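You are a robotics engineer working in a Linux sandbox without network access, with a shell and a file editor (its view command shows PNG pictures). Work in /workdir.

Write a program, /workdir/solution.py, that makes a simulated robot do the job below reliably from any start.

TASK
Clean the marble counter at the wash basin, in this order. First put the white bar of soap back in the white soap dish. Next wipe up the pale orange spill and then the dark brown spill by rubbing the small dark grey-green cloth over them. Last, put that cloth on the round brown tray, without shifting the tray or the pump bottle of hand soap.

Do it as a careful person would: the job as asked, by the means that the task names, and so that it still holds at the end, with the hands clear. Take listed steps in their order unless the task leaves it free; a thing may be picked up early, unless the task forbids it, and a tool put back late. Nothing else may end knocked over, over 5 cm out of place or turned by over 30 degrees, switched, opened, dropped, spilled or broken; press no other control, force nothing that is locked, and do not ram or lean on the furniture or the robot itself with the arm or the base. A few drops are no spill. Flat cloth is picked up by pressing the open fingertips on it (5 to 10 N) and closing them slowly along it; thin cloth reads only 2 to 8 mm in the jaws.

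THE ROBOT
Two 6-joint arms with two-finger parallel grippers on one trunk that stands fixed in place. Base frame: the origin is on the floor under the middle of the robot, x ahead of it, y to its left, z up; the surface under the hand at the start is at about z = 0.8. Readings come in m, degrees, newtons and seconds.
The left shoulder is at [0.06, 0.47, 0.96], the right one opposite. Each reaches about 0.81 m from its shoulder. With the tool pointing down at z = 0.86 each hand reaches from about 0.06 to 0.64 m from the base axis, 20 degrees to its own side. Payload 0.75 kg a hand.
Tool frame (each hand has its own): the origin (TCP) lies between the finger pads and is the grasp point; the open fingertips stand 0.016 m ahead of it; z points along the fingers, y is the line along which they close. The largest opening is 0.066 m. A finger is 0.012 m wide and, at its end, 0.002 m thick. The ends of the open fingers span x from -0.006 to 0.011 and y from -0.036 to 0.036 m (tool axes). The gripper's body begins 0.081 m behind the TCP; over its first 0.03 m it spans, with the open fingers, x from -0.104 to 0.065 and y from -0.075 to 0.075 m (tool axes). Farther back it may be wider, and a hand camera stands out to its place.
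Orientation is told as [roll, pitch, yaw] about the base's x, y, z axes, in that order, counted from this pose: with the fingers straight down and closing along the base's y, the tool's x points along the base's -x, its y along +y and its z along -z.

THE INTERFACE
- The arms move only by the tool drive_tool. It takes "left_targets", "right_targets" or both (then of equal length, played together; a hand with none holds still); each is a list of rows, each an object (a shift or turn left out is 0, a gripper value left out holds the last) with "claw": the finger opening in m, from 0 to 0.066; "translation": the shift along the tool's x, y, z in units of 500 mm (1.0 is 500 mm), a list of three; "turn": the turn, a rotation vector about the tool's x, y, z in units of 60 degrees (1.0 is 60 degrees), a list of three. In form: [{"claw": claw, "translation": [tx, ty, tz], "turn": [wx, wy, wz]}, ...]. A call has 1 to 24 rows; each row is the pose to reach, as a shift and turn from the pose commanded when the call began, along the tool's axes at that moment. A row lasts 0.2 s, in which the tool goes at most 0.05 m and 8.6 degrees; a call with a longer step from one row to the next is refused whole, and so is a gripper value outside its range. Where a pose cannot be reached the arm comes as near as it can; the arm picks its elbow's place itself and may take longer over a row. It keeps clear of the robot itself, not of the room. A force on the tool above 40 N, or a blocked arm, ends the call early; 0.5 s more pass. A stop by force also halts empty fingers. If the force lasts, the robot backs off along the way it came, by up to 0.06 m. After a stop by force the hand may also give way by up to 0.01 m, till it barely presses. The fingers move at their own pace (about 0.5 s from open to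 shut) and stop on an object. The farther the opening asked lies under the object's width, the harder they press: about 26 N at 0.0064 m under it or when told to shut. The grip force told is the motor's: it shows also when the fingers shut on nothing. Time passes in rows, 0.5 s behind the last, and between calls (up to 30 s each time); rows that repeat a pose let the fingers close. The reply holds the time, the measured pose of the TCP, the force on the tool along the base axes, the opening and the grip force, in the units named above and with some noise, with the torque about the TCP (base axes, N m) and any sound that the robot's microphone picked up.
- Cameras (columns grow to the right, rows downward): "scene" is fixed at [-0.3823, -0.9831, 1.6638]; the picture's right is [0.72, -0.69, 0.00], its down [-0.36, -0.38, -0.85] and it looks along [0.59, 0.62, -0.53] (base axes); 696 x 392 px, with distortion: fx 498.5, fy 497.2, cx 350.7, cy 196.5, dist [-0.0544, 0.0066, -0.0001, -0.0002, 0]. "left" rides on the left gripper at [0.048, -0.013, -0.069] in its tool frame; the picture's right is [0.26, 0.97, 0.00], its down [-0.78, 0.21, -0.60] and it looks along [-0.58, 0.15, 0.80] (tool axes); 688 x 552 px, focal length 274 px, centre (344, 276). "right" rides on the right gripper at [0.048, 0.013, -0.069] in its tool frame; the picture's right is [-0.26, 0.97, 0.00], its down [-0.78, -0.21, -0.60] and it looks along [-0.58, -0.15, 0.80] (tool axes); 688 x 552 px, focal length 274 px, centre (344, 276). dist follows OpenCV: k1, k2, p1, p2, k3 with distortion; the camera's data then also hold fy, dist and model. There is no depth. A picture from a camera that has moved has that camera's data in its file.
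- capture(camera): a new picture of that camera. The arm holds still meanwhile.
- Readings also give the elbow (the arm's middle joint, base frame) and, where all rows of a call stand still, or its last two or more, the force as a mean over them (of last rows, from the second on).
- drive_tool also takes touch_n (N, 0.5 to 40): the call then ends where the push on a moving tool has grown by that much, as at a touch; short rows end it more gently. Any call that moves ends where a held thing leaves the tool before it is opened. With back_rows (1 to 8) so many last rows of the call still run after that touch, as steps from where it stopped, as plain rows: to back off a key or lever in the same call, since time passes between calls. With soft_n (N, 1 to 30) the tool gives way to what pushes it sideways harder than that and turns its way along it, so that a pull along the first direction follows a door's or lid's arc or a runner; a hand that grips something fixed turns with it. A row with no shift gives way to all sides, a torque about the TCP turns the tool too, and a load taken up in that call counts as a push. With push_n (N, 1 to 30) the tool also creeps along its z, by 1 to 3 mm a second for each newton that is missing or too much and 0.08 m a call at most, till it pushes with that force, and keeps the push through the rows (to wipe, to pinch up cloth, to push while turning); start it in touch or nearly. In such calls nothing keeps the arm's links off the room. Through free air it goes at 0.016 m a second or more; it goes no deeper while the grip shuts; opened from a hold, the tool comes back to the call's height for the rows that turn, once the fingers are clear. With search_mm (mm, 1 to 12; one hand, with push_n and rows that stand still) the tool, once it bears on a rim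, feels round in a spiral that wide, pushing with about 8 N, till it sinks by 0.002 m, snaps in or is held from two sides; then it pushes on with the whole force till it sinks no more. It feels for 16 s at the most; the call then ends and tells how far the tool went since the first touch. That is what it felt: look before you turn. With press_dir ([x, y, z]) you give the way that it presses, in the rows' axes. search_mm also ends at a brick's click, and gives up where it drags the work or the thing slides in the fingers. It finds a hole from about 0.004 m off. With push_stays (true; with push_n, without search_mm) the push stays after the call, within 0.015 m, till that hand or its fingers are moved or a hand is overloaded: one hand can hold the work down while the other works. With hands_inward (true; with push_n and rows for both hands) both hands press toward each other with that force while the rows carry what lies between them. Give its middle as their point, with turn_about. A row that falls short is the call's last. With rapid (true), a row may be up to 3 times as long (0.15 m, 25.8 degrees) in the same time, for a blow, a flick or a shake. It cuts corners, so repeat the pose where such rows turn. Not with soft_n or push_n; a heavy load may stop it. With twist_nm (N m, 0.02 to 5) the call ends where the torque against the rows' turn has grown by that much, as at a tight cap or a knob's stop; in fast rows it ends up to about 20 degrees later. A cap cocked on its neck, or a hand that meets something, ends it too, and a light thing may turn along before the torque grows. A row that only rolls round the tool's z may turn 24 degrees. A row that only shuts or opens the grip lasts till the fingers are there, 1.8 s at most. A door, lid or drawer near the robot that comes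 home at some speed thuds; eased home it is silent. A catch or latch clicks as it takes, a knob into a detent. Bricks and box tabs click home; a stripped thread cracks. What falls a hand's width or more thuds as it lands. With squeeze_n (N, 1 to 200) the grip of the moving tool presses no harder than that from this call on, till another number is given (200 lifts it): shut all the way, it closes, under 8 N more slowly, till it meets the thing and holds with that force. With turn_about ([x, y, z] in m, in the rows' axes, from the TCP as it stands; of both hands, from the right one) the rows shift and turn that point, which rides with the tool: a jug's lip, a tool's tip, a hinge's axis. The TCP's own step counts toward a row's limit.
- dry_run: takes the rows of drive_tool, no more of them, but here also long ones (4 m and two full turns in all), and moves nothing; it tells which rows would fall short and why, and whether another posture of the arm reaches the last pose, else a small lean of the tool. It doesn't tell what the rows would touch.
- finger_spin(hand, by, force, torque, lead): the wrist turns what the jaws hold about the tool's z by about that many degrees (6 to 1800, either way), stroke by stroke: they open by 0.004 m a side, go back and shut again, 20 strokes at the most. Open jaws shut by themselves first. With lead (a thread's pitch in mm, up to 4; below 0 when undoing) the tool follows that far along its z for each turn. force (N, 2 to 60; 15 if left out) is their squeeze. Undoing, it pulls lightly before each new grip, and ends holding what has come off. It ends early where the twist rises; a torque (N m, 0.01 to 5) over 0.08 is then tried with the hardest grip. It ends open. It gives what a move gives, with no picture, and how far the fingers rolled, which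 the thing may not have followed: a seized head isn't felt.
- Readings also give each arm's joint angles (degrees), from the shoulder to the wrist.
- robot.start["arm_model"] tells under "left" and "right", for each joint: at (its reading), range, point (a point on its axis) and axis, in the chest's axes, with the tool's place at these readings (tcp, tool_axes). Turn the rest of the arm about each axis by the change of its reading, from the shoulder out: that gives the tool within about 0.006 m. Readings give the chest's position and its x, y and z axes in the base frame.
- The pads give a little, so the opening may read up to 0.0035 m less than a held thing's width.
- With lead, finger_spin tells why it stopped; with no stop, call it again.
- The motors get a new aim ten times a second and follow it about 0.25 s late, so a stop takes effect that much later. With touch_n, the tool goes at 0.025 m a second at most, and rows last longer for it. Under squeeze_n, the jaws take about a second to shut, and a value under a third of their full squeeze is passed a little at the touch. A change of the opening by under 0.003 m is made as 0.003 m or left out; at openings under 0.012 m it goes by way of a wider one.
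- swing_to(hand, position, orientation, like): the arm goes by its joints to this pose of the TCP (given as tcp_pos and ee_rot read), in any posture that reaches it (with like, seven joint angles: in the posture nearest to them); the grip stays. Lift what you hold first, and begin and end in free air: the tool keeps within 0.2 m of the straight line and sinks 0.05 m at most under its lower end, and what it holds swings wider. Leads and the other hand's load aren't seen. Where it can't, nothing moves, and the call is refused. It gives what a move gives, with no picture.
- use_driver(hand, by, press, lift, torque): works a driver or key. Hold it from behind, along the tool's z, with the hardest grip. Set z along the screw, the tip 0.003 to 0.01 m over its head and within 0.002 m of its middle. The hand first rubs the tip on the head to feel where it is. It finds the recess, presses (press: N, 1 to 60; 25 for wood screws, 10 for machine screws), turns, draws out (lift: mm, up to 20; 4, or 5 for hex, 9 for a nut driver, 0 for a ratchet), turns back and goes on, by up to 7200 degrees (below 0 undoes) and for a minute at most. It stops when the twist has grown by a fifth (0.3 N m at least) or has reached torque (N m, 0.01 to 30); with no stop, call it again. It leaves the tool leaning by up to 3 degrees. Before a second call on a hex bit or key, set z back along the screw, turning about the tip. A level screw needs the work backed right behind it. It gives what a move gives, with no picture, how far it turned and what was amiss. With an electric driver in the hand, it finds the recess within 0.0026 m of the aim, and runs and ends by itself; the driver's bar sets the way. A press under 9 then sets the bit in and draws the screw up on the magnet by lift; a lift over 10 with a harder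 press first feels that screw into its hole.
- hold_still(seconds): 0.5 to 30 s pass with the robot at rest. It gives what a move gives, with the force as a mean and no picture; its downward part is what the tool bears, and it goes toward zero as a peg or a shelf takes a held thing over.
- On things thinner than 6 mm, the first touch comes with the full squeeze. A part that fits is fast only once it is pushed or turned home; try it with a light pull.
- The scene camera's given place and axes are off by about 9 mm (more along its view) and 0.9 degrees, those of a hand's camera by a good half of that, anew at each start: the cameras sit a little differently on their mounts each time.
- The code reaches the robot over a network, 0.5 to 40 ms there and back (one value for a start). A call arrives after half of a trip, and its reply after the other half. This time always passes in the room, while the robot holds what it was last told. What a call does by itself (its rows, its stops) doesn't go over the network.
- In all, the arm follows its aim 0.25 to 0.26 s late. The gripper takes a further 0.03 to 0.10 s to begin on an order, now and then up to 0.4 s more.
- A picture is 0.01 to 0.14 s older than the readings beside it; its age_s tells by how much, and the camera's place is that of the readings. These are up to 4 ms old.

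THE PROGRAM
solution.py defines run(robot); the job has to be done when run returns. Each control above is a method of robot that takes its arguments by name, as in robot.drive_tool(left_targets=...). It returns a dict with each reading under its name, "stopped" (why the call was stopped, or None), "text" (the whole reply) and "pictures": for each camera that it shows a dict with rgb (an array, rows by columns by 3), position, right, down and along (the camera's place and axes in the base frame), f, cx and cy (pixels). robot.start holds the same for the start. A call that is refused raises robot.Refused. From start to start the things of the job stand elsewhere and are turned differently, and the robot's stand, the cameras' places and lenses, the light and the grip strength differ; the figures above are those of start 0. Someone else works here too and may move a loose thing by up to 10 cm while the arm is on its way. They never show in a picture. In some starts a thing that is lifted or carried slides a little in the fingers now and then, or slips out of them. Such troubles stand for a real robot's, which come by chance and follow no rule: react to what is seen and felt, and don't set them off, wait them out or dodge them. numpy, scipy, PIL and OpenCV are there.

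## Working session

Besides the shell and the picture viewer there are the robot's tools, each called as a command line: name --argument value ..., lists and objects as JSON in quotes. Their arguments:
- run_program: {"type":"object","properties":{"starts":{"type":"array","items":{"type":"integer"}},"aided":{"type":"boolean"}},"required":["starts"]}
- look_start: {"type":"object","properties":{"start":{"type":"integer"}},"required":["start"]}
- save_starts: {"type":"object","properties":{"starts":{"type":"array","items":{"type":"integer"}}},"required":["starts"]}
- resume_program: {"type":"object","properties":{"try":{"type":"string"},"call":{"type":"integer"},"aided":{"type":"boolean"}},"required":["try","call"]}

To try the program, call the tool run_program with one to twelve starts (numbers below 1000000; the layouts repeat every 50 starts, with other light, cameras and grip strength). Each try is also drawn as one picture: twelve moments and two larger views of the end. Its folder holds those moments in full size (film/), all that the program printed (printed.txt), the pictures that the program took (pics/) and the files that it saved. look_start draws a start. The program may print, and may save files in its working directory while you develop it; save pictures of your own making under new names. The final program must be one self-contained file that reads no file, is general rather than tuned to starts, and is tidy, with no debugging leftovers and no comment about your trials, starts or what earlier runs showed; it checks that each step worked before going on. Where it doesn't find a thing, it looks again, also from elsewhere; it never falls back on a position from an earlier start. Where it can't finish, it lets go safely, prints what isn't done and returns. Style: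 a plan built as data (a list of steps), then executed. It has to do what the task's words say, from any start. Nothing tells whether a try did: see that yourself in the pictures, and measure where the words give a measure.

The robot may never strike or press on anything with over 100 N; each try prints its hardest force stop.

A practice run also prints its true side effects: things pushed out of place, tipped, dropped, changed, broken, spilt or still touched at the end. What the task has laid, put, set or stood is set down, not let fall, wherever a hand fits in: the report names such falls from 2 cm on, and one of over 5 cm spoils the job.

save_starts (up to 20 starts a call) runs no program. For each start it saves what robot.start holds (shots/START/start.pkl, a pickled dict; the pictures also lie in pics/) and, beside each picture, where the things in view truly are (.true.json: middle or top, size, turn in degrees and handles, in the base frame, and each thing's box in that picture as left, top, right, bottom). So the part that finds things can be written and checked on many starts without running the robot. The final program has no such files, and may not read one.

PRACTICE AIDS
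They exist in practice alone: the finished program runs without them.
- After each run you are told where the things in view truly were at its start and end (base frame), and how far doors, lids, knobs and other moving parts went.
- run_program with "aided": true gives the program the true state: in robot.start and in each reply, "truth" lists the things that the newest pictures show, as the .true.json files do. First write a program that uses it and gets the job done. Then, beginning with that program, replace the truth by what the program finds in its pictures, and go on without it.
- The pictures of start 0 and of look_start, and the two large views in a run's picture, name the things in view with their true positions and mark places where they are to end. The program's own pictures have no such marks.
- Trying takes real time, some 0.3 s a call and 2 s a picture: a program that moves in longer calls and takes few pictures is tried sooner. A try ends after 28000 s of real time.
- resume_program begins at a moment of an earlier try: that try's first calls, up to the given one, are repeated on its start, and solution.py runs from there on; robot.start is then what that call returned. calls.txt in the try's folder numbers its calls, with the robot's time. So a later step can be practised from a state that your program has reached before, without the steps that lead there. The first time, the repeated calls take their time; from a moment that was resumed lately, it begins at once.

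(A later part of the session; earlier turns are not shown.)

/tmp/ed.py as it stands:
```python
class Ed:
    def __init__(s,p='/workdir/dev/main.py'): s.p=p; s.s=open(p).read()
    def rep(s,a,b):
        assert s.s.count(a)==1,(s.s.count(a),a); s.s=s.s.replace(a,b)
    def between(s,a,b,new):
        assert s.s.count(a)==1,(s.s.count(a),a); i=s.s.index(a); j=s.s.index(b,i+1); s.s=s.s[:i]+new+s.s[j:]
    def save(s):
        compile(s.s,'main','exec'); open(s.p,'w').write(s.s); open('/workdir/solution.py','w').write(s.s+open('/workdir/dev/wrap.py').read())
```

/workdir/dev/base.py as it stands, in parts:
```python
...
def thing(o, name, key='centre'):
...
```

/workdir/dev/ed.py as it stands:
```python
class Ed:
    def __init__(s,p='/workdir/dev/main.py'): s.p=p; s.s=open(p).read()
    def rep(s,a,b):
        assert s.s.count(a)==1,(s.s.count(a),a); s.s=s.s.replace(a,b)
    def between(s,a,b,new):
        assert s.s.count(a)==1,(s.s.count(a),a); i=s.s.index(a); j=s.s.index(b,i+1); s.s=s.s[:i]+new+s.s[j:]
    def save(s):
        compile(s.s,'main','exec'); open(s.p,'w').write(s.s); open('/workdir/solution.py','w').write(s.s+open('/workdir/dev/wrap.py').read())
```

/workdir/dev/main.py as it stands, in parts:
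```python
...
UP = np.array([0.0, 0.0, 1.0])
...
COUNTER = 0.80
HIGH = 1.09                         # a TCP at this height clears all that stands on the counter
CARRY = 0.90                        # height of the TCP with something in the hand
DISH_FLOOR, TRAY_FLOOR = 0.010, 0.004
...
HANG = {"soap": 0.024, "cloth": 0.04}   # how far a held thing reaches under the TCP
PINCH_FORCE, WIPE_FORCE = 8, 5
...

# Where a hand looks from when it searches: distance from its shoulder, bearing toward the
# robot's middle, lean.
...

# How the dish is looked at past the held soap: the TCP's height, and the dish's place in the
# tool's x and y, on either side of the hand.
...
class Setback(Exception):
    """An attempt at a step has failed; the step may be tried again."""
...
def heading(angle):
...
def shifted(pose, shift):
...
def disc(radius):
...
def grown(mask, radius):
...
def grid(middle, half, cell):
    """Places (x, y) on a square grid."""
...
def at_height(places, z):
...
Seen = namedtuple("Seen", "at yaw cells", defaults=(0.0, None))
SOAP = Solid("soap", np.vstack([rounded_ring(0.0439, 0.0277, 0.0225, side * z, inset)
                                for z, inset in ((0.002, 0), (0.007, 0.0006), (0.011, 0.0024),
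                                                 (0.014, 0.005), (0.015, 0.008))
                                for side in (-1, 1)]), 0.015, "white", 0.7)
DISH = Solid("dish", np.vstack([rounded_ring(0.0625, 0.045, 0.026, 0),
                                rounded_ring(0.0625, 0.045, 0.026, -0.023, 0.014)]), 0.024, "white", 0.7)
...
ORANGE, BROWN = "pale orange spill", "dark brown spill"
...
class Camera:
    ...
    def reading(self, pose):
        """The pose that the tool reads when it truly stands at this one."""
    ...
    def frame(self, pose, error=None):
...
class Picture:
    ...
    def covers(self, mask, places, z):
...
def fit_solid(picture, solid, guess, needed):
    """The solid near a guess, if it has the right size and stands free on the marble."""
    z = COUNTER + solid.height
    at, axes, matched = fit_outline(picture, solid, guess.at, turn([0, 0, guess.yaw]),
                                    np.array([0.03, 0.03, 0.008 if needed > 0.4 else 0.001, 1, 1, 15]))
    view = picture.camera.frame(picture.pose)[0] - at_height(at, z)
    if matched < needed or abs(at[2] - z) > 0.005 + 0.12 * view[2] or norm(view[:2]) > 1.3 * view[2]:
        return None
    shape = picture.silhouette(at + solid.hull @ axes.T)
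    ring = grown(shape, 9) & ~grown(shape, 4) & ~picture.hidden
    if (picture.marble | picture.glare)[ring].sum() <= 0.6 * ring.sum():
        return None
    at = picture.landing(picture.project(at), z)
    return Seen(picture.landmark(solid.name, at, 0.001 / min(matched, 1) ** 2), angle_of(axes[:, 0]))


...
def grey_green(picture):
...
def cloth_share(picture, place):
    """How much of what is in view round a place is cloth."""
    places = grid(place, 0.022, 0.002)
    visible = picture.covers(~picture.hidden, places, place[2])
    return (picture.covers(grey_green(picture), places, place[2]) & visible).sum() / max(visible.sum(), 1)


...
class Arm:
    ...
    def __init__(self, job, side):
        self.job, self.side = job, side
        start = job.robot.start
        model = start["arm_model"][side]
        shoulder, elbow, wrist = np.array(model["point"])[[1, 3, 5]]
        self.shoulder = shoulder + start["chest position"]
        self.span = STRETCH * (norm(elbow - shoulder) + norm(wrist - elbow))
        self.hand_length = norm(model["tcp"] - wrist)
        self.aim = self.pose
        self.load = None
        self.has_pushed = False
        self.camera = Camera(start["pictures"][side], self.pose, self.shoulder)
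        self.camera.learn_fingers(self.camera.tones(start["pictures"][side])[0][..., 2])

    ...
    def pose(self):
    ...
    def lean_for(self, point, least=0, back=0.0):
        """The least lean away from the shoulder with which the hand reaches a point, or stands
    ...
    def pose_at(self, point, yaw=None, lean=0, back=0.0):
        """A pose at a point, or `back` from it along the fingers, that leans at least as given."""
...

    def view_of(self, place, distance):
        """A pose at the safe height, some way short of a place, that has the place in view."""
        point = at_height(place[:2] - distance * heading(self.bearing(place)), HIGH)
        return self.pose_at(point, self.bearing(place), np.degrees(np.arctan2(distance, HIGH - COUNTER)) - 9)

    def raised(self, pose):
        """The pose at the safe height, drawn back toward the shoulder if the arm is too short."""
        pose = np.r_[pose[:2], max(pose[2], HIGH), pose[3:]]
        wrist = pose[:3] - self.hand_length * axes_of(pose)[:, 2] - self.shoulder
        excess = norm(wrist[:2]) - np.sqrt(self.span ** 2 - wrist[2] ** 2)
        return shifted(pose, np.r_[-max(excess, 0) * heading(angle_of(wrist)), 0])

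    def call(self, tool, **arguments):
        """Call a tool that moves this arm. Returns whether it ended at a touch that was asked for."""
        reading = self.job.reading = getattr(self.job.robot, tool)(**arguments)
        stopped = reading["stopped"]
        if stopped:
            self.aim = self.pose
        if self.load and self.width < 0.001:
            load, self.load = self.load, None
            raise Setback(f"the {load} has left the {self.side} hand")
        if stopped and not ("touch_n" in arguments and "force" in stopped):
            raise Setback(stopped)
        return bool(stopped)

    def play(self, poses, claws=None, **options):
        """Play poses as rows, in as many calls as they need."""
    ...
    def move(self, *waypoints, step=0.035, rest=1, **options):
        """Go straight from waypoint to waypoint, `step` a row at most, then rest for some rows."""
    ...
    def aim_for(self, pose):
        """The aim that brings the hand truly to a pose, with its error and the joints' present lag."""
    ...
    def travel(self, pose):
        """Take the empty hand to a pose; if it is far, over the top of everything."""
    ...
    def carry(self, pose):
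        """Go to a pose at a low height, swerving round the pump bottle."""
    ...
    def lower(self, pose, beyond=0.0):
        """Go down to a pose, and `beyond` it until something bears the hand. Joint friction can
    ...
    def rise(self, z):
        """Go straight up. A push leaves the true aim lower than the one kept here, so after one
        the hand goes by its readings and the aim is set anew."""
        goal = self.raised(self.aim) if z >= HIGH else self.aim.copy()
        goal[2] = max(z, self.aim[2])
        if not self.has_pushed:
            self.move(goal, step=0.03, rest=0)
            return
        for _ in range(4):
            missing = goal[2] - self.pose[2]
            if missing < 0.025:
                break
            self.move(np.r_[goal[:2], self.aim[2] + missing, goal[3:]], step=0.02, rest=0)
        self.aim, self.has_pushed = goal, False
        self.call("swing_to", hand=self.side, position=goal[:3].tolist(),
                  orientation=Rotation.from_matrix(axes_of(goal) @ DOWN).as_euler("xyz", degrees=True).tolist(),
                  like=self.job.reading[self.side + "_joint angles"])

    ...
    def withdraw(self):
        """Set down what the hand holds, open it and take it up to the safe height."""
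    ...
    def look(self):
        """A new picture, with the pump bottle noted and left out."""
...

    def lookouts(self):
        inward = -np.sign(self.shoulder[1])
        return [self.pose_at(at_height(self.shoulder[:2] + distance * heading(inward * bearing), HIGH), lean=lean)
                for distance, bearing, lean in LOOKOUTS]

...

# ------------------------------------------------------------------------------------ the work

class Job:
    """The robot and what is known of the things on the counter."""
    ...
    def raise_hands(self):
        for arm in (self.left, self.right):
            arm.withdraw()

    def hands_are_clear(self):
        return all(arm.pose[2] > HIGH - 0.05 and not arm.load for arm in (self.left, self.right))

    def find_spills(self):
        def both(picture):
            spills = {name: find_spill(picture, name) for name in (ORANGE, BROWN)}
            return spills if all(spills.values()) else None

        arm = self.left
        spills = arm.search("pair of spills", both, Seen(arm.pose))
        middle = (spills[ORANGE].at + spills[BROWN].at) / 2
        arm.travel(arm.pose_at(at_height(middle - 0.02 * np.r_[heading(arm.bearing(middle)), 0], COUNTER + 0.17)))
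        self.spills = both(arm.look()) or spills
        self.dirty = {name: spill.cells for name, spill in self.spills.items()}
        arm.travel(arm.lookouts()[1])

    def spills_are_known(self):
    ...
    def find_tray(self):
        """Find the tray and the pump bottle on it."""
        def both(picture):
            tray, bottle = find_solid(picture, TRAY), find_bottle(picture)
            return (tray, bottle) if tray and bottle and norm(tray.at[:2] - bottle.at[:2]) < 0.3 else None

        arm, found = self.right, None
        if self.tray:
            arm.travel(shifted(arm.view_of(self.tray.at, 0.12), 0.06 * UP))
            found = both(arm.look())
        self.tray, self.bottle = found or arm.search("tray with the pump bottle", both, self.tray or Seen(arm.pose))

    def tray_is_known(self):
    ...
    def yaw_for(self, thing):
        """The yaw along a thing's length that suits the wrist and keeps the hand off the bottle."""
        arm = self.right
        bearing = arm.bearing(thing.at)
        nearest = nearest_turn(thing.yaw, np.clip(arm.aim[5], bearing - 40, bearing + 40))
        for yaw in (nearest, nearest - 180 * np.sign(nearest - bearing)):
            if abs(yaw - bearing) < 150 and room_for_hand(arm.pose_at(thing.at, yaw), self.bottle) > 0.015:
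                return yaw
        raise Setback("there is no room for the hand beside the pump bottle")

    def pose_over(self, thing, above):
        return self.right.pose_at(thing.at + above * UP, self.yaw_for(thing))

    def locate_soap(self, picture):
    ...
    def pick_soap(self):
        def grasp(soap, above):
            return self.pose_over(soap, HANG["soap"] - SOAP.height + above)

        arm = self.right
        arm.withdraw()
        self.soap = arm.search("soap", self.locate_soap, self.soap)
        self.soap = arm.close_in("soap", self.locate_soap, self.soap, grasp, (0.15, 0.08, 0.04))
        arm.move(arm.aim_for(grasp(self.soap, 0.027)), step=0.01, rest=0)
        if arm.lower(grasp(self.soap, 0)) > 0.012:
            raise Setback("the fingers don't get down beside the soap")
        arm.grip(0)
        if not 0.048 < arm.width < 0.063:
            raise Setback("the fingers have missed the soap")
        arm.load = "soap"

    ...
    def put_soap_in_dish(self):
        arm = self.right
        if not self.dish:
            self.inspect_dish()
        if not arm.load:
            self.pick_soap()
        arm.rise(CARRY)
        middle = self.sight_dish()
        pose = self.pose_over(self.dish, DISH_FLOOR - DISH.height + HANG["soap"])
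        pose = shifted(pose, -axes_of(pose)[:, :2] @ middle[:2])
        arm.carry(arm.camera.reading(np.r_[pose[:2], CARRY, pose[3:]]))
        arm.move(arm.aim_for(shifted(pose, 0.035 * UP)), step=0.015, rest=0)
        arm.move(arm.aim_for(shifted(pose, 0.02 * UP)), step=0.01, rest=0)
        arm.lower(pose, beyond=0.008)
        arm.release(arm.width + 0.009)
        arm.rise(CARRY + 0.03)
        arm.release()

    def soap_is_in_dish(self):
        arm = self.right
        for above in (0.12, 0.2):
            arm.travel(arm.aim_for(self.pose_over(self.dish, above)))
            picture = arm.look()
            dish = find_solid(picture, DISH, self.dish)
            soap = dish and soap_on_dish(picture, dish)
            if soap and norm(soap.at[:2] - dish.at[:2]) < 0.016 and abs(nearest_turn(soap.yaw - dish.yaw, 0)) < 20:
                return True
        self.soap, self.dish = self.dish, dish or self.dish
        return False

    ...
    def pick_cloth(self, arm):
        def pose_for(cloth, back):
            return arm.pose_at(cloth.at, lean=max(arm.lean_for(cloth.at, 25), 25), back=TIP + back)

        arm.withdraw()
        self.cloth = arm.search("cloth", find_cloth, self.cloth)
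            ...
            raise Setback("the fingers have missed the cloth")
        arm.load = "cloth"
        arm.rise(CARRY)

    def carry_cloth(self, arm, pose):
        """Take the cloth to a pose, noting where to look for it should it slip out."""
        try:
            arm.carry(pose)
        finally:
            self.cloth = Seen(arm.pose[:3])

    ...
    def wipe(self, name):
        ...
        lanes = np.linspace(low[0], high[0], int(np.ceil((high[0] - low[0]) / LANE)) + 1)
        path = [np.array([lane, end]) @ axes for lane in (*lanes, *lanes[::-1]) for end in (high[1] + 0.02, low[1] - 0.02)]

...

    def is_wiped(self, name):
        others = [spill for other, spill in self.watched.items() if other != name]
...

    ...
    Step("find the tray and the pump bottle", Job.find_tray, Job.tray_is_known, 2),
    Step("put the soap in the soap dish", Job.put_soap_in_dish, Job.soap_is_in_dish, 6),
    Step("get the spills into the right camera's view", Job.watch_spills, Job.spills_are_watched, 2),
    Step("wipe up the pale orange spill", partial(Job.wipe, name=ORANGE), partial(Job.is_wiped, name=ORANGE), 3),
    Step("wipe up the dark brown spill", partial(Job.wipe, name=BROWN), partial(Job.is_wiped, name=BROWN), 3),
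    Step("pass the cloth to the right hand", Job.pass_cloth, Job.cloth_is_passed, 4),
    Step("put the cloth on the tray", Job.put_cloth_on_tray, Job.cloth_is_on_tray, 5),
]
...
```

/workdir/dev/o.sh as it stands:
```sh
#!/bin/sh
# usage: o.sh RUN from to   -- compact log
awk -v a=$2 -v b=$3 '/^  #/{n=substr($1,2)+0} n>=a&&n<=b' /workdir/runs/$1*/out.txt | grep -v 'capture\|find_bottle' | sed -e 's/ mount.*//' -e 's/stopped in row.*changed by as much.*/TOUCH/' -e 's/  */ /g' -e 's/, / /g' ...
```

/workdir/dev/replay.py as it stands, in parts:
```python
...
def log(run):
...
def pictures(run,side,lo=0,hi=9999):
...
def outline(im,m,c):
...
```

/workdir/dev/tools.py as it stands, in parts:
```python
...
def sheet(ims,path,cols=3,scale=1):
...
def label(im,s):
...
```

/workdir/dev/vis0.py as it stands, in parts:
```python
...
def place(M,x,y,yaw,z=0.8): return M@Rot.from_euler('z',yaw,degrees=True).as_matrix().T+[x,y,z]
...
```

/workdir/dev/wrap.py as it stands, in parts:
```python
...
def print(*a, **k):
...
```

View /workdir/viz/a.png

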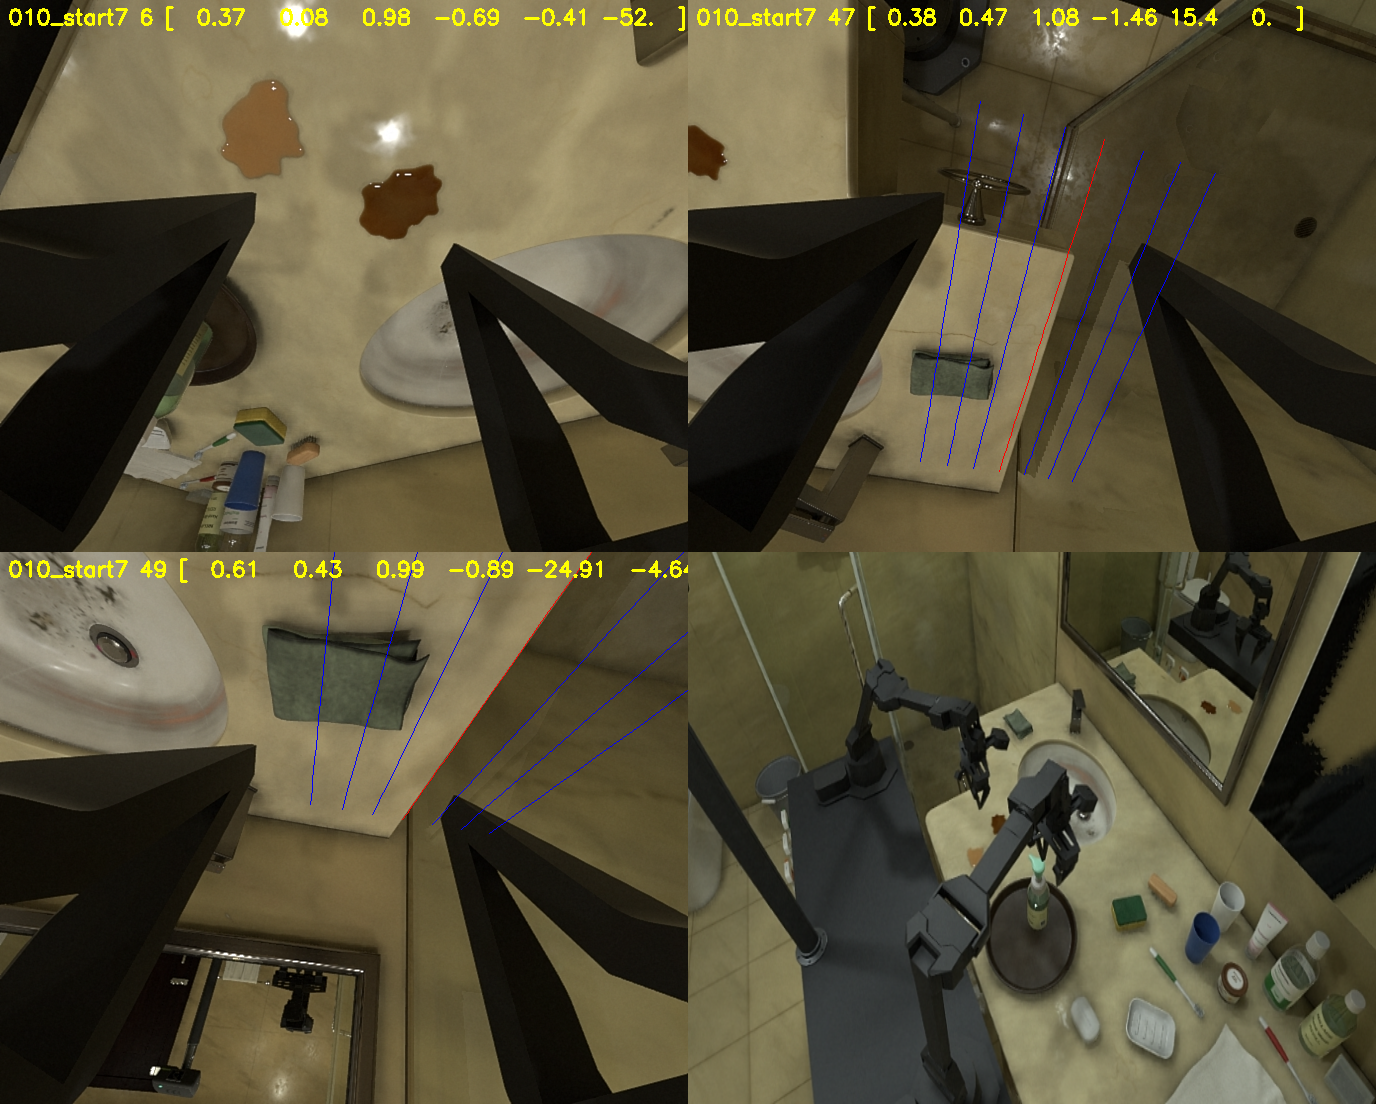

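```bash
cd /workdir; dev/o.sh 010_start13 96 103 | cut -c1-150;  dev/o.sh 010_start13 160 208 | cut -c1-150 | grep -v "tray \["; cat > /tmp/b.py <<'E'
from replay import *
ims=[]
for n,P in pictures('010_start13','right',99,208):
    if n in (99,103,105) or n>163:
        im=P.bgr.copy(); outline(im,grey_green(P),(0,0,255)); ims.append(label(im,f'{n}'))
print(len(ims))
sheet(ims,'/workdir/viz/a.png',cols=4,scale=0.55)
E
dev/py /tmp/b.py
```

```text
 #96 t152.4 drive l 6 [0.3154 0.1203 0.9288] [-0.1 4.1 -55.8] F [-2.0 1.2 -8.7] w 0.066 
 #97 t153.9 drive l 5 [0.3189 0.1153 1.079] [0.0 2.9 -55.9] F [-7.0 11.0 -9.8] w 0.066 
 #98 t156.4 drive l 10 [0.3795 0.4693 1.0852] [-0.2 15.5 -0.2] F [-14.3 -1.5 -9.0] w 0.066 
 find_cloth [0.3138 0.1298 0.812 ] 0.0 1496 err [-0. -0.8 -0.8 -0.3 1. 2. ]
 #100 t158.4 drive r 6 [0.2881 -0.2483 1.1466] [0.1 -11.5 43.6] F [-0.7 0.4 -8.9] w 0.0658 
 find_solid tray [ 0.3801 -0.1712 0.824 ] -0.7 err [-0. -0.8 -0.8 -0.3 1. 2.1]
 #102 t160.2 drive r 5 [0.3407 -0.1048 1.0884] [0.2 -4.3 51.9] F [-11.9 -16.2 -11.4] w 0.0658 
 find_cloth None
 #160 t214.3 drive r 12 [0.2951 -0.2511 1.1485] [0.3 -12.0 43.0] F [-1.5 -2.9 -9.3] w 0.0658 
 #162 t216.2 drive r 5 [0.3398 -0.106 1.093] [0.0 -4.1 51.9] F [-11.5 -15.8 -11.2] w 0.0658 
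 find_cloth None
 #164 t218.0 drive r 5 [0.2318 -0.2198 1.0887] [0.2 6.5 55.0] F [8.8 9.9 4.2] w 0.0658 
 find_cloth [0.3174 0.1238 0.812 ] 0.0 1234 err [-0. -0.8 -0.8 -0.3 1. 2.5]
 #166 t220.9 drive r 11 [0.2877 0.0469 0.9827] [0.4 -25.9 65.5] F [0.8 4.5 6.2] w 0.0658 
 find_cloth [0.3137 0.1242 0.812 ] 0.0 1562 err [-0. -0.8 -0.8 -0.3 1.1 2.5]
 #168 t222.3 drive r 3 [0.2888 0.0742 0.911] [0.3 -24.5 66.3] F [-7.4 -17.9 1.0] w 0.0658 
 find_cloth [0.3138 0.1286 0.812 ] 0.0 1716 err [-0. -0.8 -0.8 -0.3 1.1 2.5]
 #170 t223.8 drive r 4 [0.3095 0.1265 0.8591] [1.2 -25.4 66.0] F [-10.6 -24.4 1.0] w 0.0658 
 #171 t225.0 drive r 8 {touch_n: 6} [0.31 0.1261 0.8548] [0.9 -25.1 66.2] F [-4.9 -16.5 -3.4] w 0.0658 TOUCH
 #172 t226.3 drive r 7 {touch_n: 9} [0.3105 0.1261 0.8551] [0.9 -25.1 65.8] F [-5.3 -15.6 -3.2] w 0.0658 TOUCH
 #173 t228.3 drive r 7 {touch_n: 12} [0.3105 0.1284 0.8388] [1.0 -26.1 65.6] F [1.0 -0.6 4.7] w 0.0658 
 cloth_share 0.1947069943289225
>>> put the cloth on the tray: the cloth isnt under the fingers
 #175 t230.9 drive r 10 [0.2863 0.0669 1.0769] [0.8 -23.3 66.0] F [0.0 2.9 -7.5] w 0.0658 
 #176 t233.1 drive r 8 [0.2921 -0.2432 1.1597] [0.7 -12.1 43.5] F [9.6 11.0 8.3] w 0.0658 
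 #178 t234.8 drive r 5 [0.341 -0.1061 1.1005] [0.3 -4.2 52.0] F [-12.8 -15.9 -11.9] w 0.0658 
 find_cloth None
 #180 t236.6 drive r 5 [0.2342 -0.213 1.097] [0.4 6.4 55.2] F [9.5 11.5 4.3] w 0.0658 
 find_cloth [0.3163 0.1171 0.812 ] 0.0 1349 err [-0. -0.8 -0.8 -0.3 1.1 2.5]
 #182 t239.4 drive r 10 [0.281 0.0392 0.9865] [0.8 -25.9 65.1] F [1.7 1.6 5.5] w 0.0658 
 find_cloth [0.3134 0.1205 0.812 ] 0.0 1666 err [-0. -0.8 -0.8 -0.3 1.1 2.5]
 #184 t240.7 drive r 3 [0.2928 0.0719 0.9158] [0.6 -24.7 65.7] F [-6.7 -18.2 -0.3] w 0.0658 
 find_cloth [0.3131 0.1227 0.812 ] 0.0 1756 err [-0. -0.8 -0.8 -0.3 1.1 2.5]
 #186 t242.2 drive r 4 [0.3075 0.1171 0.8608] [0.5 -25.3 66.3] F [-9.2 -21.2 1.0] w 0.0658 
 #187 t243.8 drive r 8 {touch_n: 6} [0.3068 0.1179 0.8481] [0.7 -24.8 66.3] F [-5.1 -13.0 -3.8] w 0.0658 TOUCH
 #188 t245.3 drive r 7 {touch_n: 9} [0.307 0.1182 0.8483] [0.7 -24.9 66.3] F [-6.5 -16.5 -2.5] w 0.0658 TOUCH
 #189 t247.2 drive r 7 {touch_n: 12} [0.3079 0.1205 0.835] [0.7 -26.1 66.2] F [2.2 3.9 6.2] w 0.066 
 cloth_share 0.8090737240075614
 #191 t249.4 drive r 8 {push_n: 8} [0.3075 0.1232 0.8258] [0.8 -26.9 66.3] F [-0.3 0.6 11.6] w 0.0658 
 #192 t253.7 drive r 16 {push_n: 8} [0.3137 0.1228 0.8255] [0.2 -27.6 66.4] F [-3.4 -12.0 11.0] w 0.0198 
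 #193 t255.1 drive r 4 [0.3051 0.1127 0.8502] [0.6 -22.9 66.3] F [0.4 0.1 -8.7] w 0.0189 
 #194 t256.2 drive r 3 [0.3061 0.1161 0.9007] [0.6 -22.9 66.4] F [1.3 -0.1 -7.8] w 0.0189 
 #195 t257.0 swing r 0 [0.3135 0.1104 0.8728] [0.5 -23.7 65.8] F [9.7 21.4 -0.8] w 0.0189 
 #196 t260.9 drive r 17 [0.2746 -0.2496 0.8914] [-20.4 -0.1 126.2] F [5.7 9.3 -4.4] w 0.0175 
 #197 t262.5 drive r 5 [0.321 -0.2156 0.8933] [-22.1 0.0 125.4] F [-8.3 -8.3 0.8] w 0.0175 
 #198 t263.4 drive r 2 [0.3278 -0.2095 0.8712] [-23.7 -0.1 126.1] F [0.6 1.7 7.8] w 0.0175 
 #199 t265.3 drive r 7 {touch_n: 6} [0.3258 -0.2127 0.841] [-23.1 -0.4 125.8] F [0.9 0.7 7.0] w 0.0175 
 #200 t267.4 drive r 3 [0.3265 -0.2137 0.8403] [-23.2 -0.4 125.0] F [4.8 4.3 0.7] w 0.0658 
 #201 t269.2 drive r 6 [0.2969 -0.2364 0.9319] [-21.5 0.2 126.1] F [1.8 0.2 -9.1] w 0.0658 
 #202 t270.7 drive r 5 [0.3014 -0.2296 1.0752] [-21.6 0.2 126.2] F [1.9 1.6 -7.3] w 0.0658 
 #203 t275.2 drive r 20 [0.3792 -0.4681 1.0874] [0.1 15.4 0.5] F [-14.1 1.0 -8.5] w 0.0658 
 #204 t277.5 drive r 9 [0.2933 -0.2518 1.1372] [0.1 -11.3 42.9] F [7.0 3.4 2.2] w 0.0658 
 find_cloth [ 0.3424 -0.2189 0.812 ] 0.0 1951 err [-0. -0.8 -0.8 -0.3 1.1 2.2]
 #207 t279.0 drive l 2 [0.3813 0.4706 1.0845] [-0.1 15.9 0.0] F [0.3 1.1 -1.0] w 0.066 
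 #208 t281.3 drive r 9 [0.3787 -0.4685 1.0853] [0.1 15.2 0.4] F [-14.2 0.7 -8.9] w 0.0658 
>>> The job is done.
15
```

View /workdir/viz/a.png

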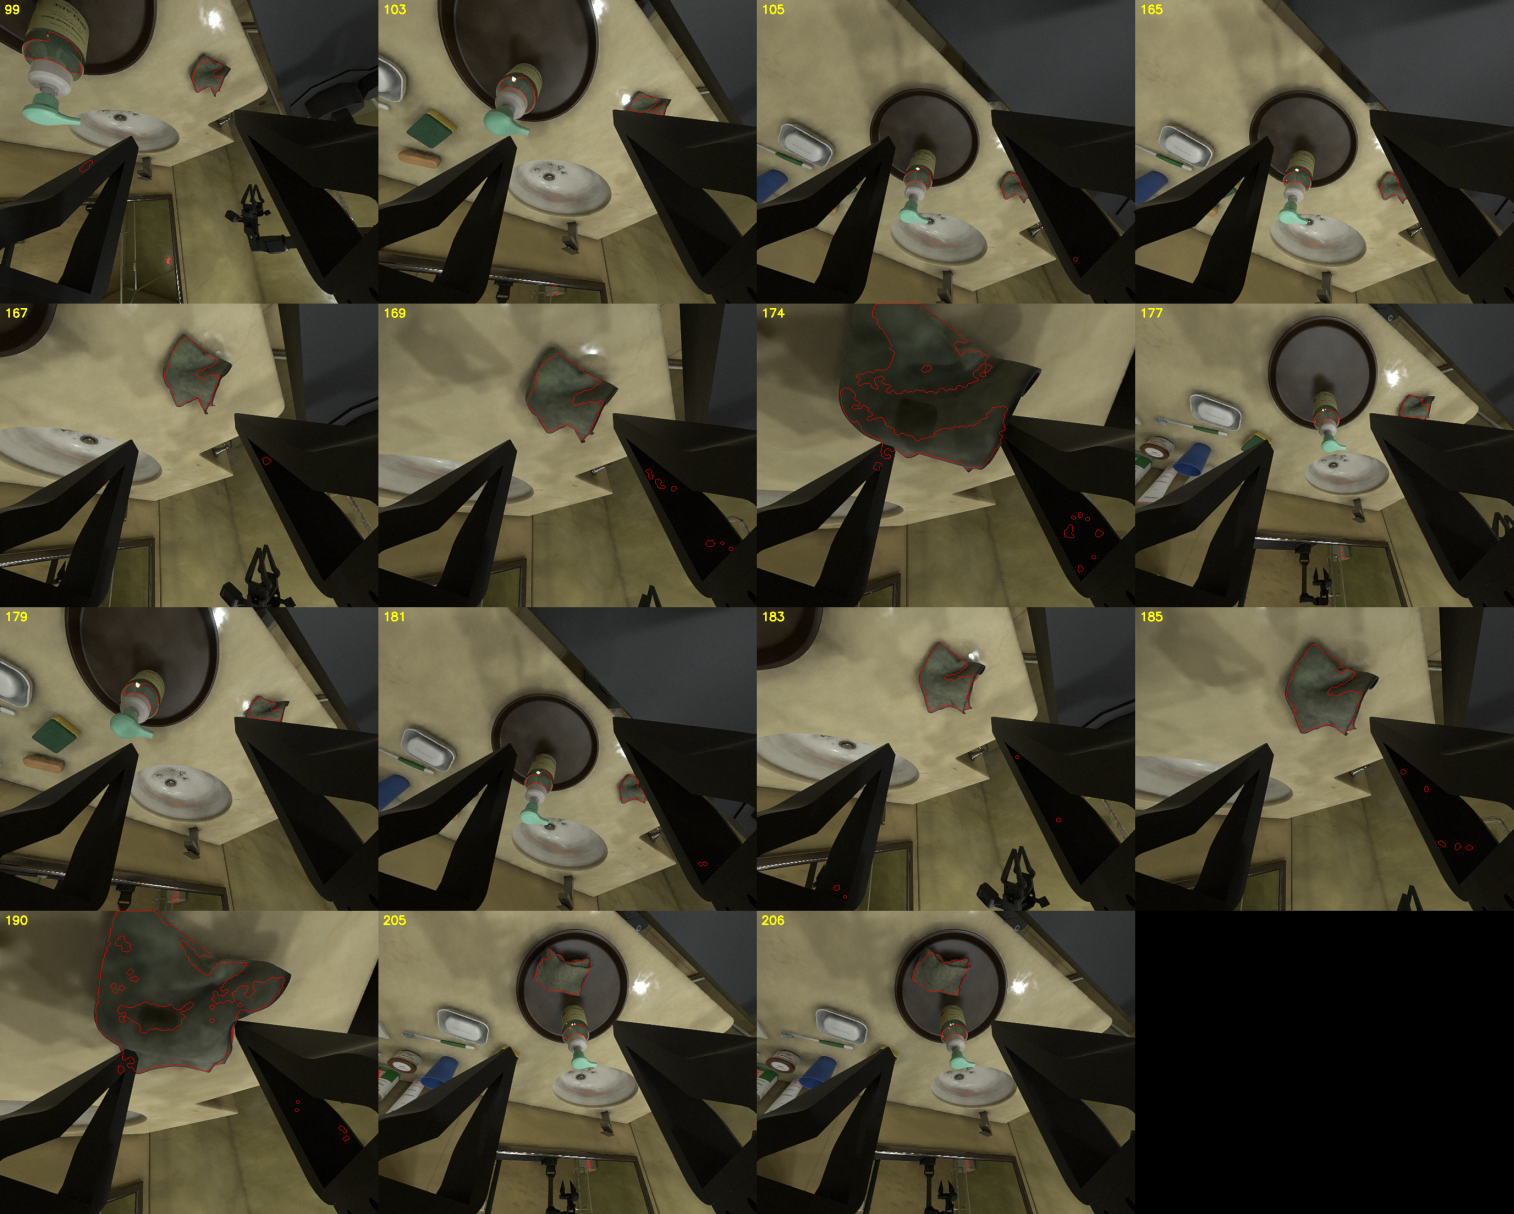

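```bash
cd /workdir; cat > /tmp/c.py <<'E'
from replay import *
L=log('010_start13')
class R: start=L[0][2]
job=Job(R)
def cover(arm,P,look,places,r):
    d,b,l=look
    P.pose=arm.pose_at(at_height(arm.shoulder[:2]+d*heading(b),HIGH),lean=l)
    v=P.covers(~P.camera.fingers,places,0.812)
    o=P.camera.frame(P.pose)[0]
    v&=norm(places-o[:2],axis=-1)<1.3*(o[2]-0.81)+r
    return cv2.erode(v.astype(np.uint8),disc(int(r/0.01)))>0, norm(P.pose[3:5])
places=grid((0.5,0),0.9,0.01); X,Y=places[...,0],places[...,1]
for side,reg,bs in (('left',(X>0.25)&(X<0.83)&(Y>-0.08)&(Y<0.6)&~((X<0.44)&(Y>0.33))&(np.hypot((X-.71)/.15,(Y-.12)/.19)>1),range(-70,-7,7)),
                    ('right',((X>0.23)&(X<0.74)&(Y>-0.74)&(Y<-0.25))|((X>0.23)&(X<0.52)&(Y>-0.3)&(Y<0.24)),range(-30,71,10))):
    arm=getattr(job,side); P=[p for n,p in pictures('010_start13',side,0,60)][1]
    C={}
    for d in (0.3,0.38,0.46,0.52):
        for b in bs:
            for l in (-15,-5,5,15,25):
                c,ll=cover(arm,P,(d,b,l),places,0.07)
                if abs(ll-abs(l))<1: C[d,b,l]=c&reg
    cnt=np.zeros(reg.shape,int)
    for k in range(9):
        w=0.15**cnt
        best=max(C,key=lambda k:(C[k]*w).sum()); cnt+=C[best]
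        print(side,best,'uncovered %.3f once %.3f'%((cnt[reg]==0).mean(),(cnt[reg]==1).mean()))
E
dev/py /tmp/c.py
```

```text
left (0.3, -42, 25) uncovered 0.593 once 0.407
left (0.38, -49, -15) uncovered 0.349 once 0.501
left (0.46, -14, 25) uncovered 0.135 once 0.678
left (0.38, -63, -15) uncovered 0.087 once 0.467
left (0.3, -14, 25) uncovered 0.046 once 0.344
left (0.52, -14, 25) uncovered 0.023 once 0.214
left (0.38, -42, -15) uncovered 0.023 once 0.107
left (0.3, -63, 15) uncovered 0.020 once 0.049
left (0.52, -42, -15) uncovered 0.013 once 0.050
right (0.3, 10, -15) uncovered 0.647 once 0.353
right (0.38, 70, -15) uncovered 0.349 once 0.631
right (0.3, 50, -15) uncovered 0.194 once 0.647
right (0.3, -10, -15) uncovered 0.068 once 0.643
right (0.38, 20, -15) uncovered 0.020 once 0.520
right (0.46, 60, 5) uncovered 0.006 once 0.380
right (0.3, -10, 25) uncovered 0.003 once 0.257
right (0.38, 70, -5) uncovered 0.003 once 0.126
right (0.3, 20, -15) uncovered 0.003 once 0.070
```

```bash
cd /workdir/dev; cat > /tmp/e.py <<'E'
from ed import Ed
e=Ed()
e.between('# Where a hand looks from','# How the dish is looked at','''# Where a hand looks from when it searches: distance and bearing from its shoulder, and lean. It
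# rests at the first. The left hand keeps inward, as a glass screen stands beside the counter.
LOOKOUTS = {"left": [(0.32, -14, -15), (0.46, -14, 25), (0.38, -49, -15), (0.30, -42, 25), (0.38, -63, -15),
                     (0.30, -14, 25), (0.52, -14, 25), (0.46, -42, -5), (0.30, -63, 15)],
            "right": [(0.30, 10, -15), (0.30, -10, -15), (0.30, 50, -15), (0.38, 70, -15), (0.38, 20, -15),
                      (0.46, 60, 5), (0.30, -10, 25), (0.46, 25, 5), (0.46, -10, 5)]}

''')
e.rep('''    ring = grown(shape, 9) & ~grown(shape, 4) & ~picture.hidden
    if''','''    gaps = ndimage.distance_transform_edt(~shape) * norm(view) / picture.camera.focal[0]
    ring = (gaps > 0.008) & (gaps < 0.02) & ~picture.hidden
    if''')
e.rep('''    return (picture.covers(grey_green(picture), places, place[2]) & visible).sum() / max(visible.sum(), 1)''',
'''    cloth = picture.covers(grey_green(picture) | (picture.light < -1.0), places, place[2])
    return (cloth & visible).sum() / max(visible.sum(), 1)''')
e.rep('"""How much of what is in view round a place is cloth."""','"""How much of what is in view round a place is cloth, which in the hand\'s shade is just dark."""')
e.between('    def view_of','    def raised','''    def view_of(self, place, distance):
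        """A pose at the safe height that has a place in view, from about that distance short of it."""
        bearing = self.bearing(place)
        distance = min(distance, norm(place[:2] - self.shoulder[:2]) - 0.25)
        while True:
            point = at_height(place[:2] - distance * heading(bearing), HIGH)
            lean = np.degrees(np.arctan2(distance, HIGH - COUNTER)) - 9
            if self.lean_for(point, lean) == lean:
                return self.pose_at(point, bearing, lean)
            distance += 0.02

''')
e.rep('''        stopped = reading["stopped"]
        if stopped:
            self.aim = self.pose
''','''        stopped = reading["stopped"]
        if "out of reach" in reading["text"]:
            stopped, self.adrift = f"the {self.side} hand has fallen short", True
        if stopped:
            self.aim = self.pose
''')
e.s=e.s.replace('self.has_pushed','self.adrift')
e.rep('''        """Go straight up. A push leaves the true aim lower than the one kept here, so after one
        the hand goes by its readings and the aim is set anew."""''','''        """Go straight up. After a push, or a row that fell short, the robot's aim is adrift of the
        one kept here; then the hand goes by its readings and the aim is set anew."""''')
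e.between('    def lookouts','# ------------------------------------------------------------------------------------ the work','''    def retire(self):
        self.withdraw()
        self.travel(self.lookouts[0])

    def search(self, name, finder, last_seen=None):
        """Look for a thing where it was last seen, then from one lookout after another."""
        poses = [self.view_of(last_seen.at, 0.1)] if last_seen else []
        first = poses[0] if poses else self.aim
        for pose in poses + sorted(self.lookouts, key=lambda pose: norm(pose[:2] - first[:2])):
            self.travel(pose)
            seen = finder(self.look())
            if seen:
                return seen
        raise Setback(f"the {name} wasn't found")

    def close_in(self, name, finder, seen, pose_for, distances):
        """Come nearer to a thing by stages, with a new look at each, or else from a little farther
        back. A stage is repeated if the thing has moved."""
        def look_from(distance):
            self.travel(self.aim_for(pose_for(seen, distance)))
            return finder(self.look())

        for distance in distances:
            for _ in range(3):
                earlier, seen = seen, look_from(distance) or look_from(distance + 0.03)
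                if not seen:
                    raise Setback(f"the {name} isn't where it was seen")
                if norm(seen.at - earlier.at) < 0.25 * distance:
                    break
            else:
                raise Setback(f"the {name} doesn't stay in one place")
        return seen


''')
e.rep('''        self.aim = self.pose
        self.load = None
''','''        self.lookouts = [self.pose_at(at_height(self.shoulder[:2] + distance * heading(bearing), HIGH), lean=lean)
                         for distance, bearing, lean in LOOKOUTS[side]]
        self.aim = self.pose
        self.load = None
''')
e.rep('arm.search("pair of spills", both, Seen(arm.pose))','arm.search("pair of spills", both)')
e.rep('        arm.travel(arm.lookouts()[1])\n','        arm.retire()\n')
e.rep('''        arm, found = self.right, None
        if self.tray:
            arm.travel(shifted(arm.view_of(self.tray.at, 0.12), 0.06 * UP))
            found = both(arm.look())
        self.tray, self.bottle = found or arm.search("tray with the pump bottle", both, self.tray or Seen(arm.pose))
''','''        arm = self.right
        tray = self.tray or arm.search("tray with the pump bottle", both)[0]
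        arm.travel(shifted(arm.view_of(tray.at, 0.12), 0.06 * UP))
        self.tray, self.bottle = both(arm.look()) or arm.search("tray with the pump bottle", both, tray)
''')
e.rep('''    def pose_over(self, thing, above):
        return self.right.pose_at(thing.at + above * UP, self.yaw_for(thing))
''','''    def pose_over(self, thing, back, above=0.0):
        return self.right.pose_at(thing.at + above * UP, self.yaw_for(thing), back=back)
''')
e.rep('''        def grasp(soap, above):
            return self.pose_over(soap, HANG["soap"] - SOAP.height + above)

        arm = self.right
''','''        arm, grasp = self.right, partial(self.pose_over, above=HANG["soap"] - SOAP.height)
''')
e.rep('arm.move(arm.aim_for(grasp(self.soap, 0.027)), step=0.01, rest=0)','arm.move(arm.aim_for(shifted(grasp(self.soap, 0), 0.027 * UP)), step=0.01, rest=0)')
e.rep('self.pose_over(self.dish, DISH_FLOOR - DISH.height + HANG["soap"])','self.pose_over(self.dish, 0, DISH_FLOOR - DISH.height + HANG["soap"])')
e.rep('''        for above in (0.12, 0.2):
            arm.travel(arm.aim_for(self.pose_over(self.dish, above)))''','''        for distance in (0.12, 0.2):
            arm.travel(arm.aim_for(self.pose_over(self.dish, distance)))''')
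e.rep('''        arm.load = "cloth"
        arm.rise(CARRY)
''','''        arm.load = "cloth"
''')
e.rep('''        try:
            arm.carry(pose)
''','''        try:
            arm.rise(CARRY)
            arm.carry(pose)
''')
e.between('        path = [np.array([lane, end])','    def is_wiped','''        path = [at_height(np.array([lane, end]) @ axes, COUNTER + 0.032)
                for lane in (*lanes, *lanes[::-1]) for end in (high[1] + 0.02, low[1] - 0.02)]
        turned = arm.pose_at(max(path, key=lambda point: norm(point - arm.shoulder)), yaw)[3:]
        start = np.r_[path[0], turned]

        if not arm.load:
            self.pick_cloth(arm)
        self.carry_cloth(arm, np.r_[start[:2], CARRY, turned])
        arm.move(arm.aim_for(shifted(start, 0.02 * UP)), step=0.02, rest=0)
        arm.lower(start)
        arm.play([arm.aim] * 4, push_n=WIPE_FORCE)
        arm.move(*[np.r_[point[:2], arm.aim[2:]] for point in path[1:]], step=0.025, push_n=WIPE_FORCE)
        self.carry_cloth(arm, np.r_[self.spills[name].at[:2] + 0.11 * axes[1], CARRY, turned])

''')
e.rep('''        arm.withdraw()
        arm.travel(arm.lookouts()[0])

    def pass_cloth''','''        arm.retire()

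    def pass_cloth''')
e.rep('''            arm.withdraw()
            arm.travel(arm.lookouts()[0])
''','''            arm.retire()
''')
e.rep('Job.soap_is_in_dish, 6)','Job.soap_is_in_dish, 8)')
e.rep('name=ORANGE), 3)','name=ORANGE), 6)')
e.rep('name=BROWN), 3)','name=BROWN), 6)')
e.rep('Job.cloth_is_passed, 4)','Job.cloth_is_passed, 5)')
e.rep('Job.cloth_is_on_tray, 5)','Job.cloth_is_on_tray, 6)')
e.save()
E
./py /tmp/e.py; grep -n "lookouts()" main.py; cd ..; dev/o.sh 010_start0 78 125 | cut -c1-150
```

```text
 #78 t102.5 drive l 10 [0.6155 0.4606 0.9912] [-1.5 -26.7 0.0] F [2.3 0.2 6.1] w 0.066 
 find_cloth [0.6967 0.4638 0.812 ] 0.0 2538 err [-0.1 0.2 -0.7 1.4 0.7 -0. ]
 #80 t103.8 drive l 3 [0.6422 0.46 0.9112] [-1.1 -25.0 -1.2] F [-18.2 0.4 0.3] w 0.066 
 find_cloth [0.6991 0.4657 0.812 ] 0.0 2601 err [-0.1 0.2 -0.8 1.5 0.6 -0.1]
 #82 t105.2 drive l 4 [0.6943 0.4635 0.8624] [-1.4 -26.1 -0.6] F [-24.2 -0.1 -0.4] w 0.066 
 #83 t106.8 drive l 8 {touch_n: 6} [0.6957 0.4638 0.8475] [-1.4 -26.0 -0.5] F [2.7 0.1 -3.0] w 0.066 TOUCH
 #84 t107.7 drive l 5 {touch_n: 9} [0.6946 0.4637 0.848] [-1.4 -25.5 -0.5] F [-4.9 0.2 0.3] w 0.066 TOUCH
 #85 t108.7 drive l 5 {touch_n: 12} [0.6958 0.4639 0.8486] [-1.4 -25.9 -0.5] F [-2.9 -0.1 -0.4] w 0.066 TOUCH
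 cloth_share 0.8582230623818525
 #87 t110.9 drive l 8 {push_n: 8} [0.6999 0.4639 0.8342] [-1.4 -26.7 -0.4] F [2.1 1.3 5.0] w 0.066 
 #88 t115.8 drive l 16 {push_n: 8} [0.7047 0.4636 0.8284] [-1.4 -28.6 -0.3] F [-2.3 1.1 12.7] w 0.0148 
 #89 t117.2 drive l 4 [0.6925 0.4635 0.8508] [-1.5 -23.6 -0.4] F [-0.5 -0.1 -8.2] w 0.0143 
 #90 t118.3 drive l 3 [0.6947 0.4644 0.8997] [-1.6 -23.5 -0.5] F [0.7 -0.2 -8.1] w 0.0143 
 #91 t119.1 swing l 0 [0.6949 0.4688 0.883] [0.0 -24.5 -1.1] F [14.2 0.7 2.3] w 0.0143 
 #92 t124.4 drive l 24 [0.2607 0.1014 0.8946] [0.5 -0.3 26.1] F [-6.7 13.0 -1.8] w 0.014 
 #93 t125.1 drive l 1 [0.2603 0.101 0.8946] [0.5 -0.2 26.2] F [-7.0 13.7 -1.2] w 0.014 
 #94 t126.2 drive l 3 [0.2629 0.0932 0.8562] [-1.0 1.2 26.3] F [0.3 -2.2 5.3] w 0.014 
 #95 t127.8 drive l 5 {touch_n: 6} [0.2655 0.0963 0.8343] [-1.2 1.4 26.2] F [1.5 -3.3 8.6] w 0.014 
 #96 t129.1 drive l 4 {push_n: 5} [0.2658 0.0962 0.8332] [-1.4 1.4 26.2] F [1.2 -2.3 10.0] w 0.014 
 #97 t134.4 drive l 24 {push_n: 5} [0.3444 0.035 0.8296] [-1.1 1.5 26.2] F [-10.1 16.2 9.6] w 0.0143 
 #98 t139.7 drive l 24 {push_n: 5} [0.3357 0.075 0.8291] [-1.7 1.2 26.4] F [11.6 -14.3 10.2] w 0.0143 
 #99 t145.0 drive l 24 {push_n: 5} [0.2841 0.0583 0.8296] [-1.0 1.4 26.4] F [-6.6 14.9 9.7] w 0.0143 
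 #100 t146.3 drive l 4 {push_n: 5} [0.3167 -0.007 0.8297] [-1.0 1.6 26.3] F [-10.3 19.9 9.4] w 0.0143 
 #101 t147.7 drive l 4 [0.3136 -0.0039 0.8652] [2.3 1.7 26.4] F [0.0 0.2 -8.5] w 0.0143 
 #102 t148.6 drive l 2 [0.3147 -0.0058 0.8991] [2.3 1.8 26.3] F [0.8 0.1 -9.1] w 0.0143 
 #103 t149.4 swing l 0 [0.3156 -0.0076 0.882] [1.0 1.7 26.4] F [10.3 -16.6 1.2] w 0.0143 
 #104 t151.7 drive l 9 [0.2655 0.1544 0.8868] [2.0 0.3 26.6] F [7.5 -12.1 -4.3] w 0.0143 
 stains []
 #106 t153.8 drive l 7 [0.3719 0.1549 0.8937] [0.7 0.3 26.8] F [-13.1 10.7 -1.6] w 0.0143 
 #107 t155.0 drive l 3 [0.3773 0.1523 0.8566] [-1.5 0.9 26.2] F [1.6 -2.0 6.0] w 0.0143 
 #108 t156.5 drive l 5 {touch_n: 6} [0.3765 0.1533 0.8338] [-1.5 0.8 26.2] F [2.2 -2.6 7.6] w 0.0143 
 #109 t157.8 drive l 4 {push_n: 5} [0.3772 0.1531 0.8316] [-1.7 0.8 26.1] F [0.5 -0.3 9.9] w 0.0143 
 #110 t163.2 drive l 24 {push_n: 5} [0.4612 0.0953 0.83] [-1.6 0.8 26.1] F [-14.7 15.0 9.6] w 0.0143 
 #111 t168.5 drive l 24 {push_n: 5} [0.4502 0.1316 0.8293] [-2.3 0.6 26.1] F [14.4 -13.9 10.7] w 0.0143 
 #112 t173.8 drive l 24 {push_n: 5} [0.3961 0.1152 0.8294] [-1.5 0.9 26.2] F [-11.6 13.3 9.3] w 0.0143 
 #113 t175.1 drive l 4 {push_n: 5} [0.4295 0.0511 0.8295] [-1.6 0.9 26.1] F [-14.3 18.8 7.6] w 0.0143 
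 #114 t176.4 drive l 4 [0.4253 0.0524 0.864] [1.6 1.8 26.0] F [-1.0 0.4 -7.0] w 0.0143 
 #115 t177.4 drive l 2 [0.4263 0.0508 0.8983] [1.8 1.9 25.9] F [1.6 -1.2 -7.4] w 0.0143 
 #116 t178.2 swing l 0 [0.4269 0.0504 0.8753] [1.0 1.6 26.0] F [18.2 -21.2 0.8] w 0.0143 
 #117 t180.5 drive l 9 [0.3841 0.2139 0.8831] [1.9 1.2 26.9] F [12.6 -10.8 -3.5] w 0.0143 
 stains []
 #119 t184.6 drive l 17 [0.3165 0.0594 0.8936] [-1.7 0.1 -57.8] F [-9.8 14.8 -1.6] w 0.0138 
 #120 t185.5 drive l 2 [0.3161 0.0541 0.8694] [-1.7 -1.3 -59.2] F [1.2 -2.7 5.4] w 0.0138 
 #121 t187.2 drive l 6 {touch_n: 6} [0.3159 0.055 0.8391] [-1.6 -0.7 -59.5] F [-2.2 2.4 5.1] w 0.0138 
 #122 t189.1 drive l 3 [0.316 0.0548 0.839] [-1.6 -0.9 -59.6] F [2.8 -6.1 1.0] w 0.0655 
 #123 t190.8 drive l 6 [0.3134 0.0587 0.9243] [-1.7 1.8 -60.3] F [-0.2 -0.5 -7.9] w 0.0655 
 #124 t192.4 drive l 5 [0.3098 0.065 1.0708] [-1.7 0.8 -60.4] F [-5.7 7.4 -8.3] w 0.0655 
 #125 t195.1 drive l 11 [0.3792 0.4688 1.086] [-0.1 15.7 -0.2] F [-14.0 -1.3 -8.3] w 0.0655 
```

```bash
cd /workdir/dev; cat > /tmp/e.py <<'E'
from ed import Ed
e=Ed()
e.rep('arm.play([arm.aim] * 8, push_n=PINCH_FORCE)','arm.play([arm.aim] * 12, push_n=PINCH_FORCE)')
e.save()
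E
./py /tmp/e.py; cat > /tmp/a.py <<'E'
from replay import *
L=log('007')
class R: start=L[0][2]
job=Job(R)
for arm in (job.left,job.right):
    print(np.array(arm.lookouts).round(2))
for arm,p in ((job.left,(.745,.511)),(job.left,(.3,.1)),(job.right,(.257,-.472)),(job.right,(.32,.12)),(job.right,(.66,-.47)),(job.right,(.38,-.22))):
    print(arm.view_of(np.array(p),0.1).round(2))
E
./py /tmp/a.py
```

```text
[[  0.37   0.39   1.09   3.63  14.55 -14.  ]
 [  0.51   0.36   1.09  -6.05 -24.26 -14.  ]
 [  0.31   0.18   1.09  11.32   9.84 -49.  ]
 [  0.28   0.27   1.09 -16.73 -18.58 -42.  ]
 [  0.23   0.13   1.09  13.37   6.81 -63.  ]
 [  0.35   0.4    1.09  -6.05 -24.26 -14.  ]
 [  0.56   0.34   1.09  -6.05 -24.26 -14.  ]
 [  0.4    0.16   1.09   1.34   1.49 -42.  ]
 [  0.2    0.2    1.09 -13.37  -6.81 -63.  ]]
[[  0.36  -0.42   1.09  -2.6   14.77  10.  ]
 [  0.36  -0.52   1.09   2.6   14.77 -10.  ]
 [  0.25  -0.24   1.09 -11.49   9.64  50.  ]
 [  0.19  -0.11   1.09 -14.1    5.13  70.  ]
 [  0.42  -0.34   1.09  -5.13  14.1   20.  ]
 [  0.29  -0.07   1.09   4.33  -2.5   60.  ]
 [  0.36  -0.52   1.09  -4.34 -24.62 -10.  ]
 [  0.48  -0.28   1.09   2.11  -4.53  25.  ]
 [  0.51  -0.55   1.09  -0.87  -4.92 -10.  ]]
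[  0.59   0.5    1.09   1.19 -19.85   3.43]
[  0.25   0.18   1.09  -8.41  -5.46 -57.03]
[ 0.31 -0.47  1.09  0.19 19.37 -0.55]
[ 0.26 -0.01  1.09 15.35 -6.76 66.23]
[  0.56  -0.47   1.09   0.   -10.03   0.01]
[ 0.3  -0.28  1.09  6.17 -7.9  38.02]
```

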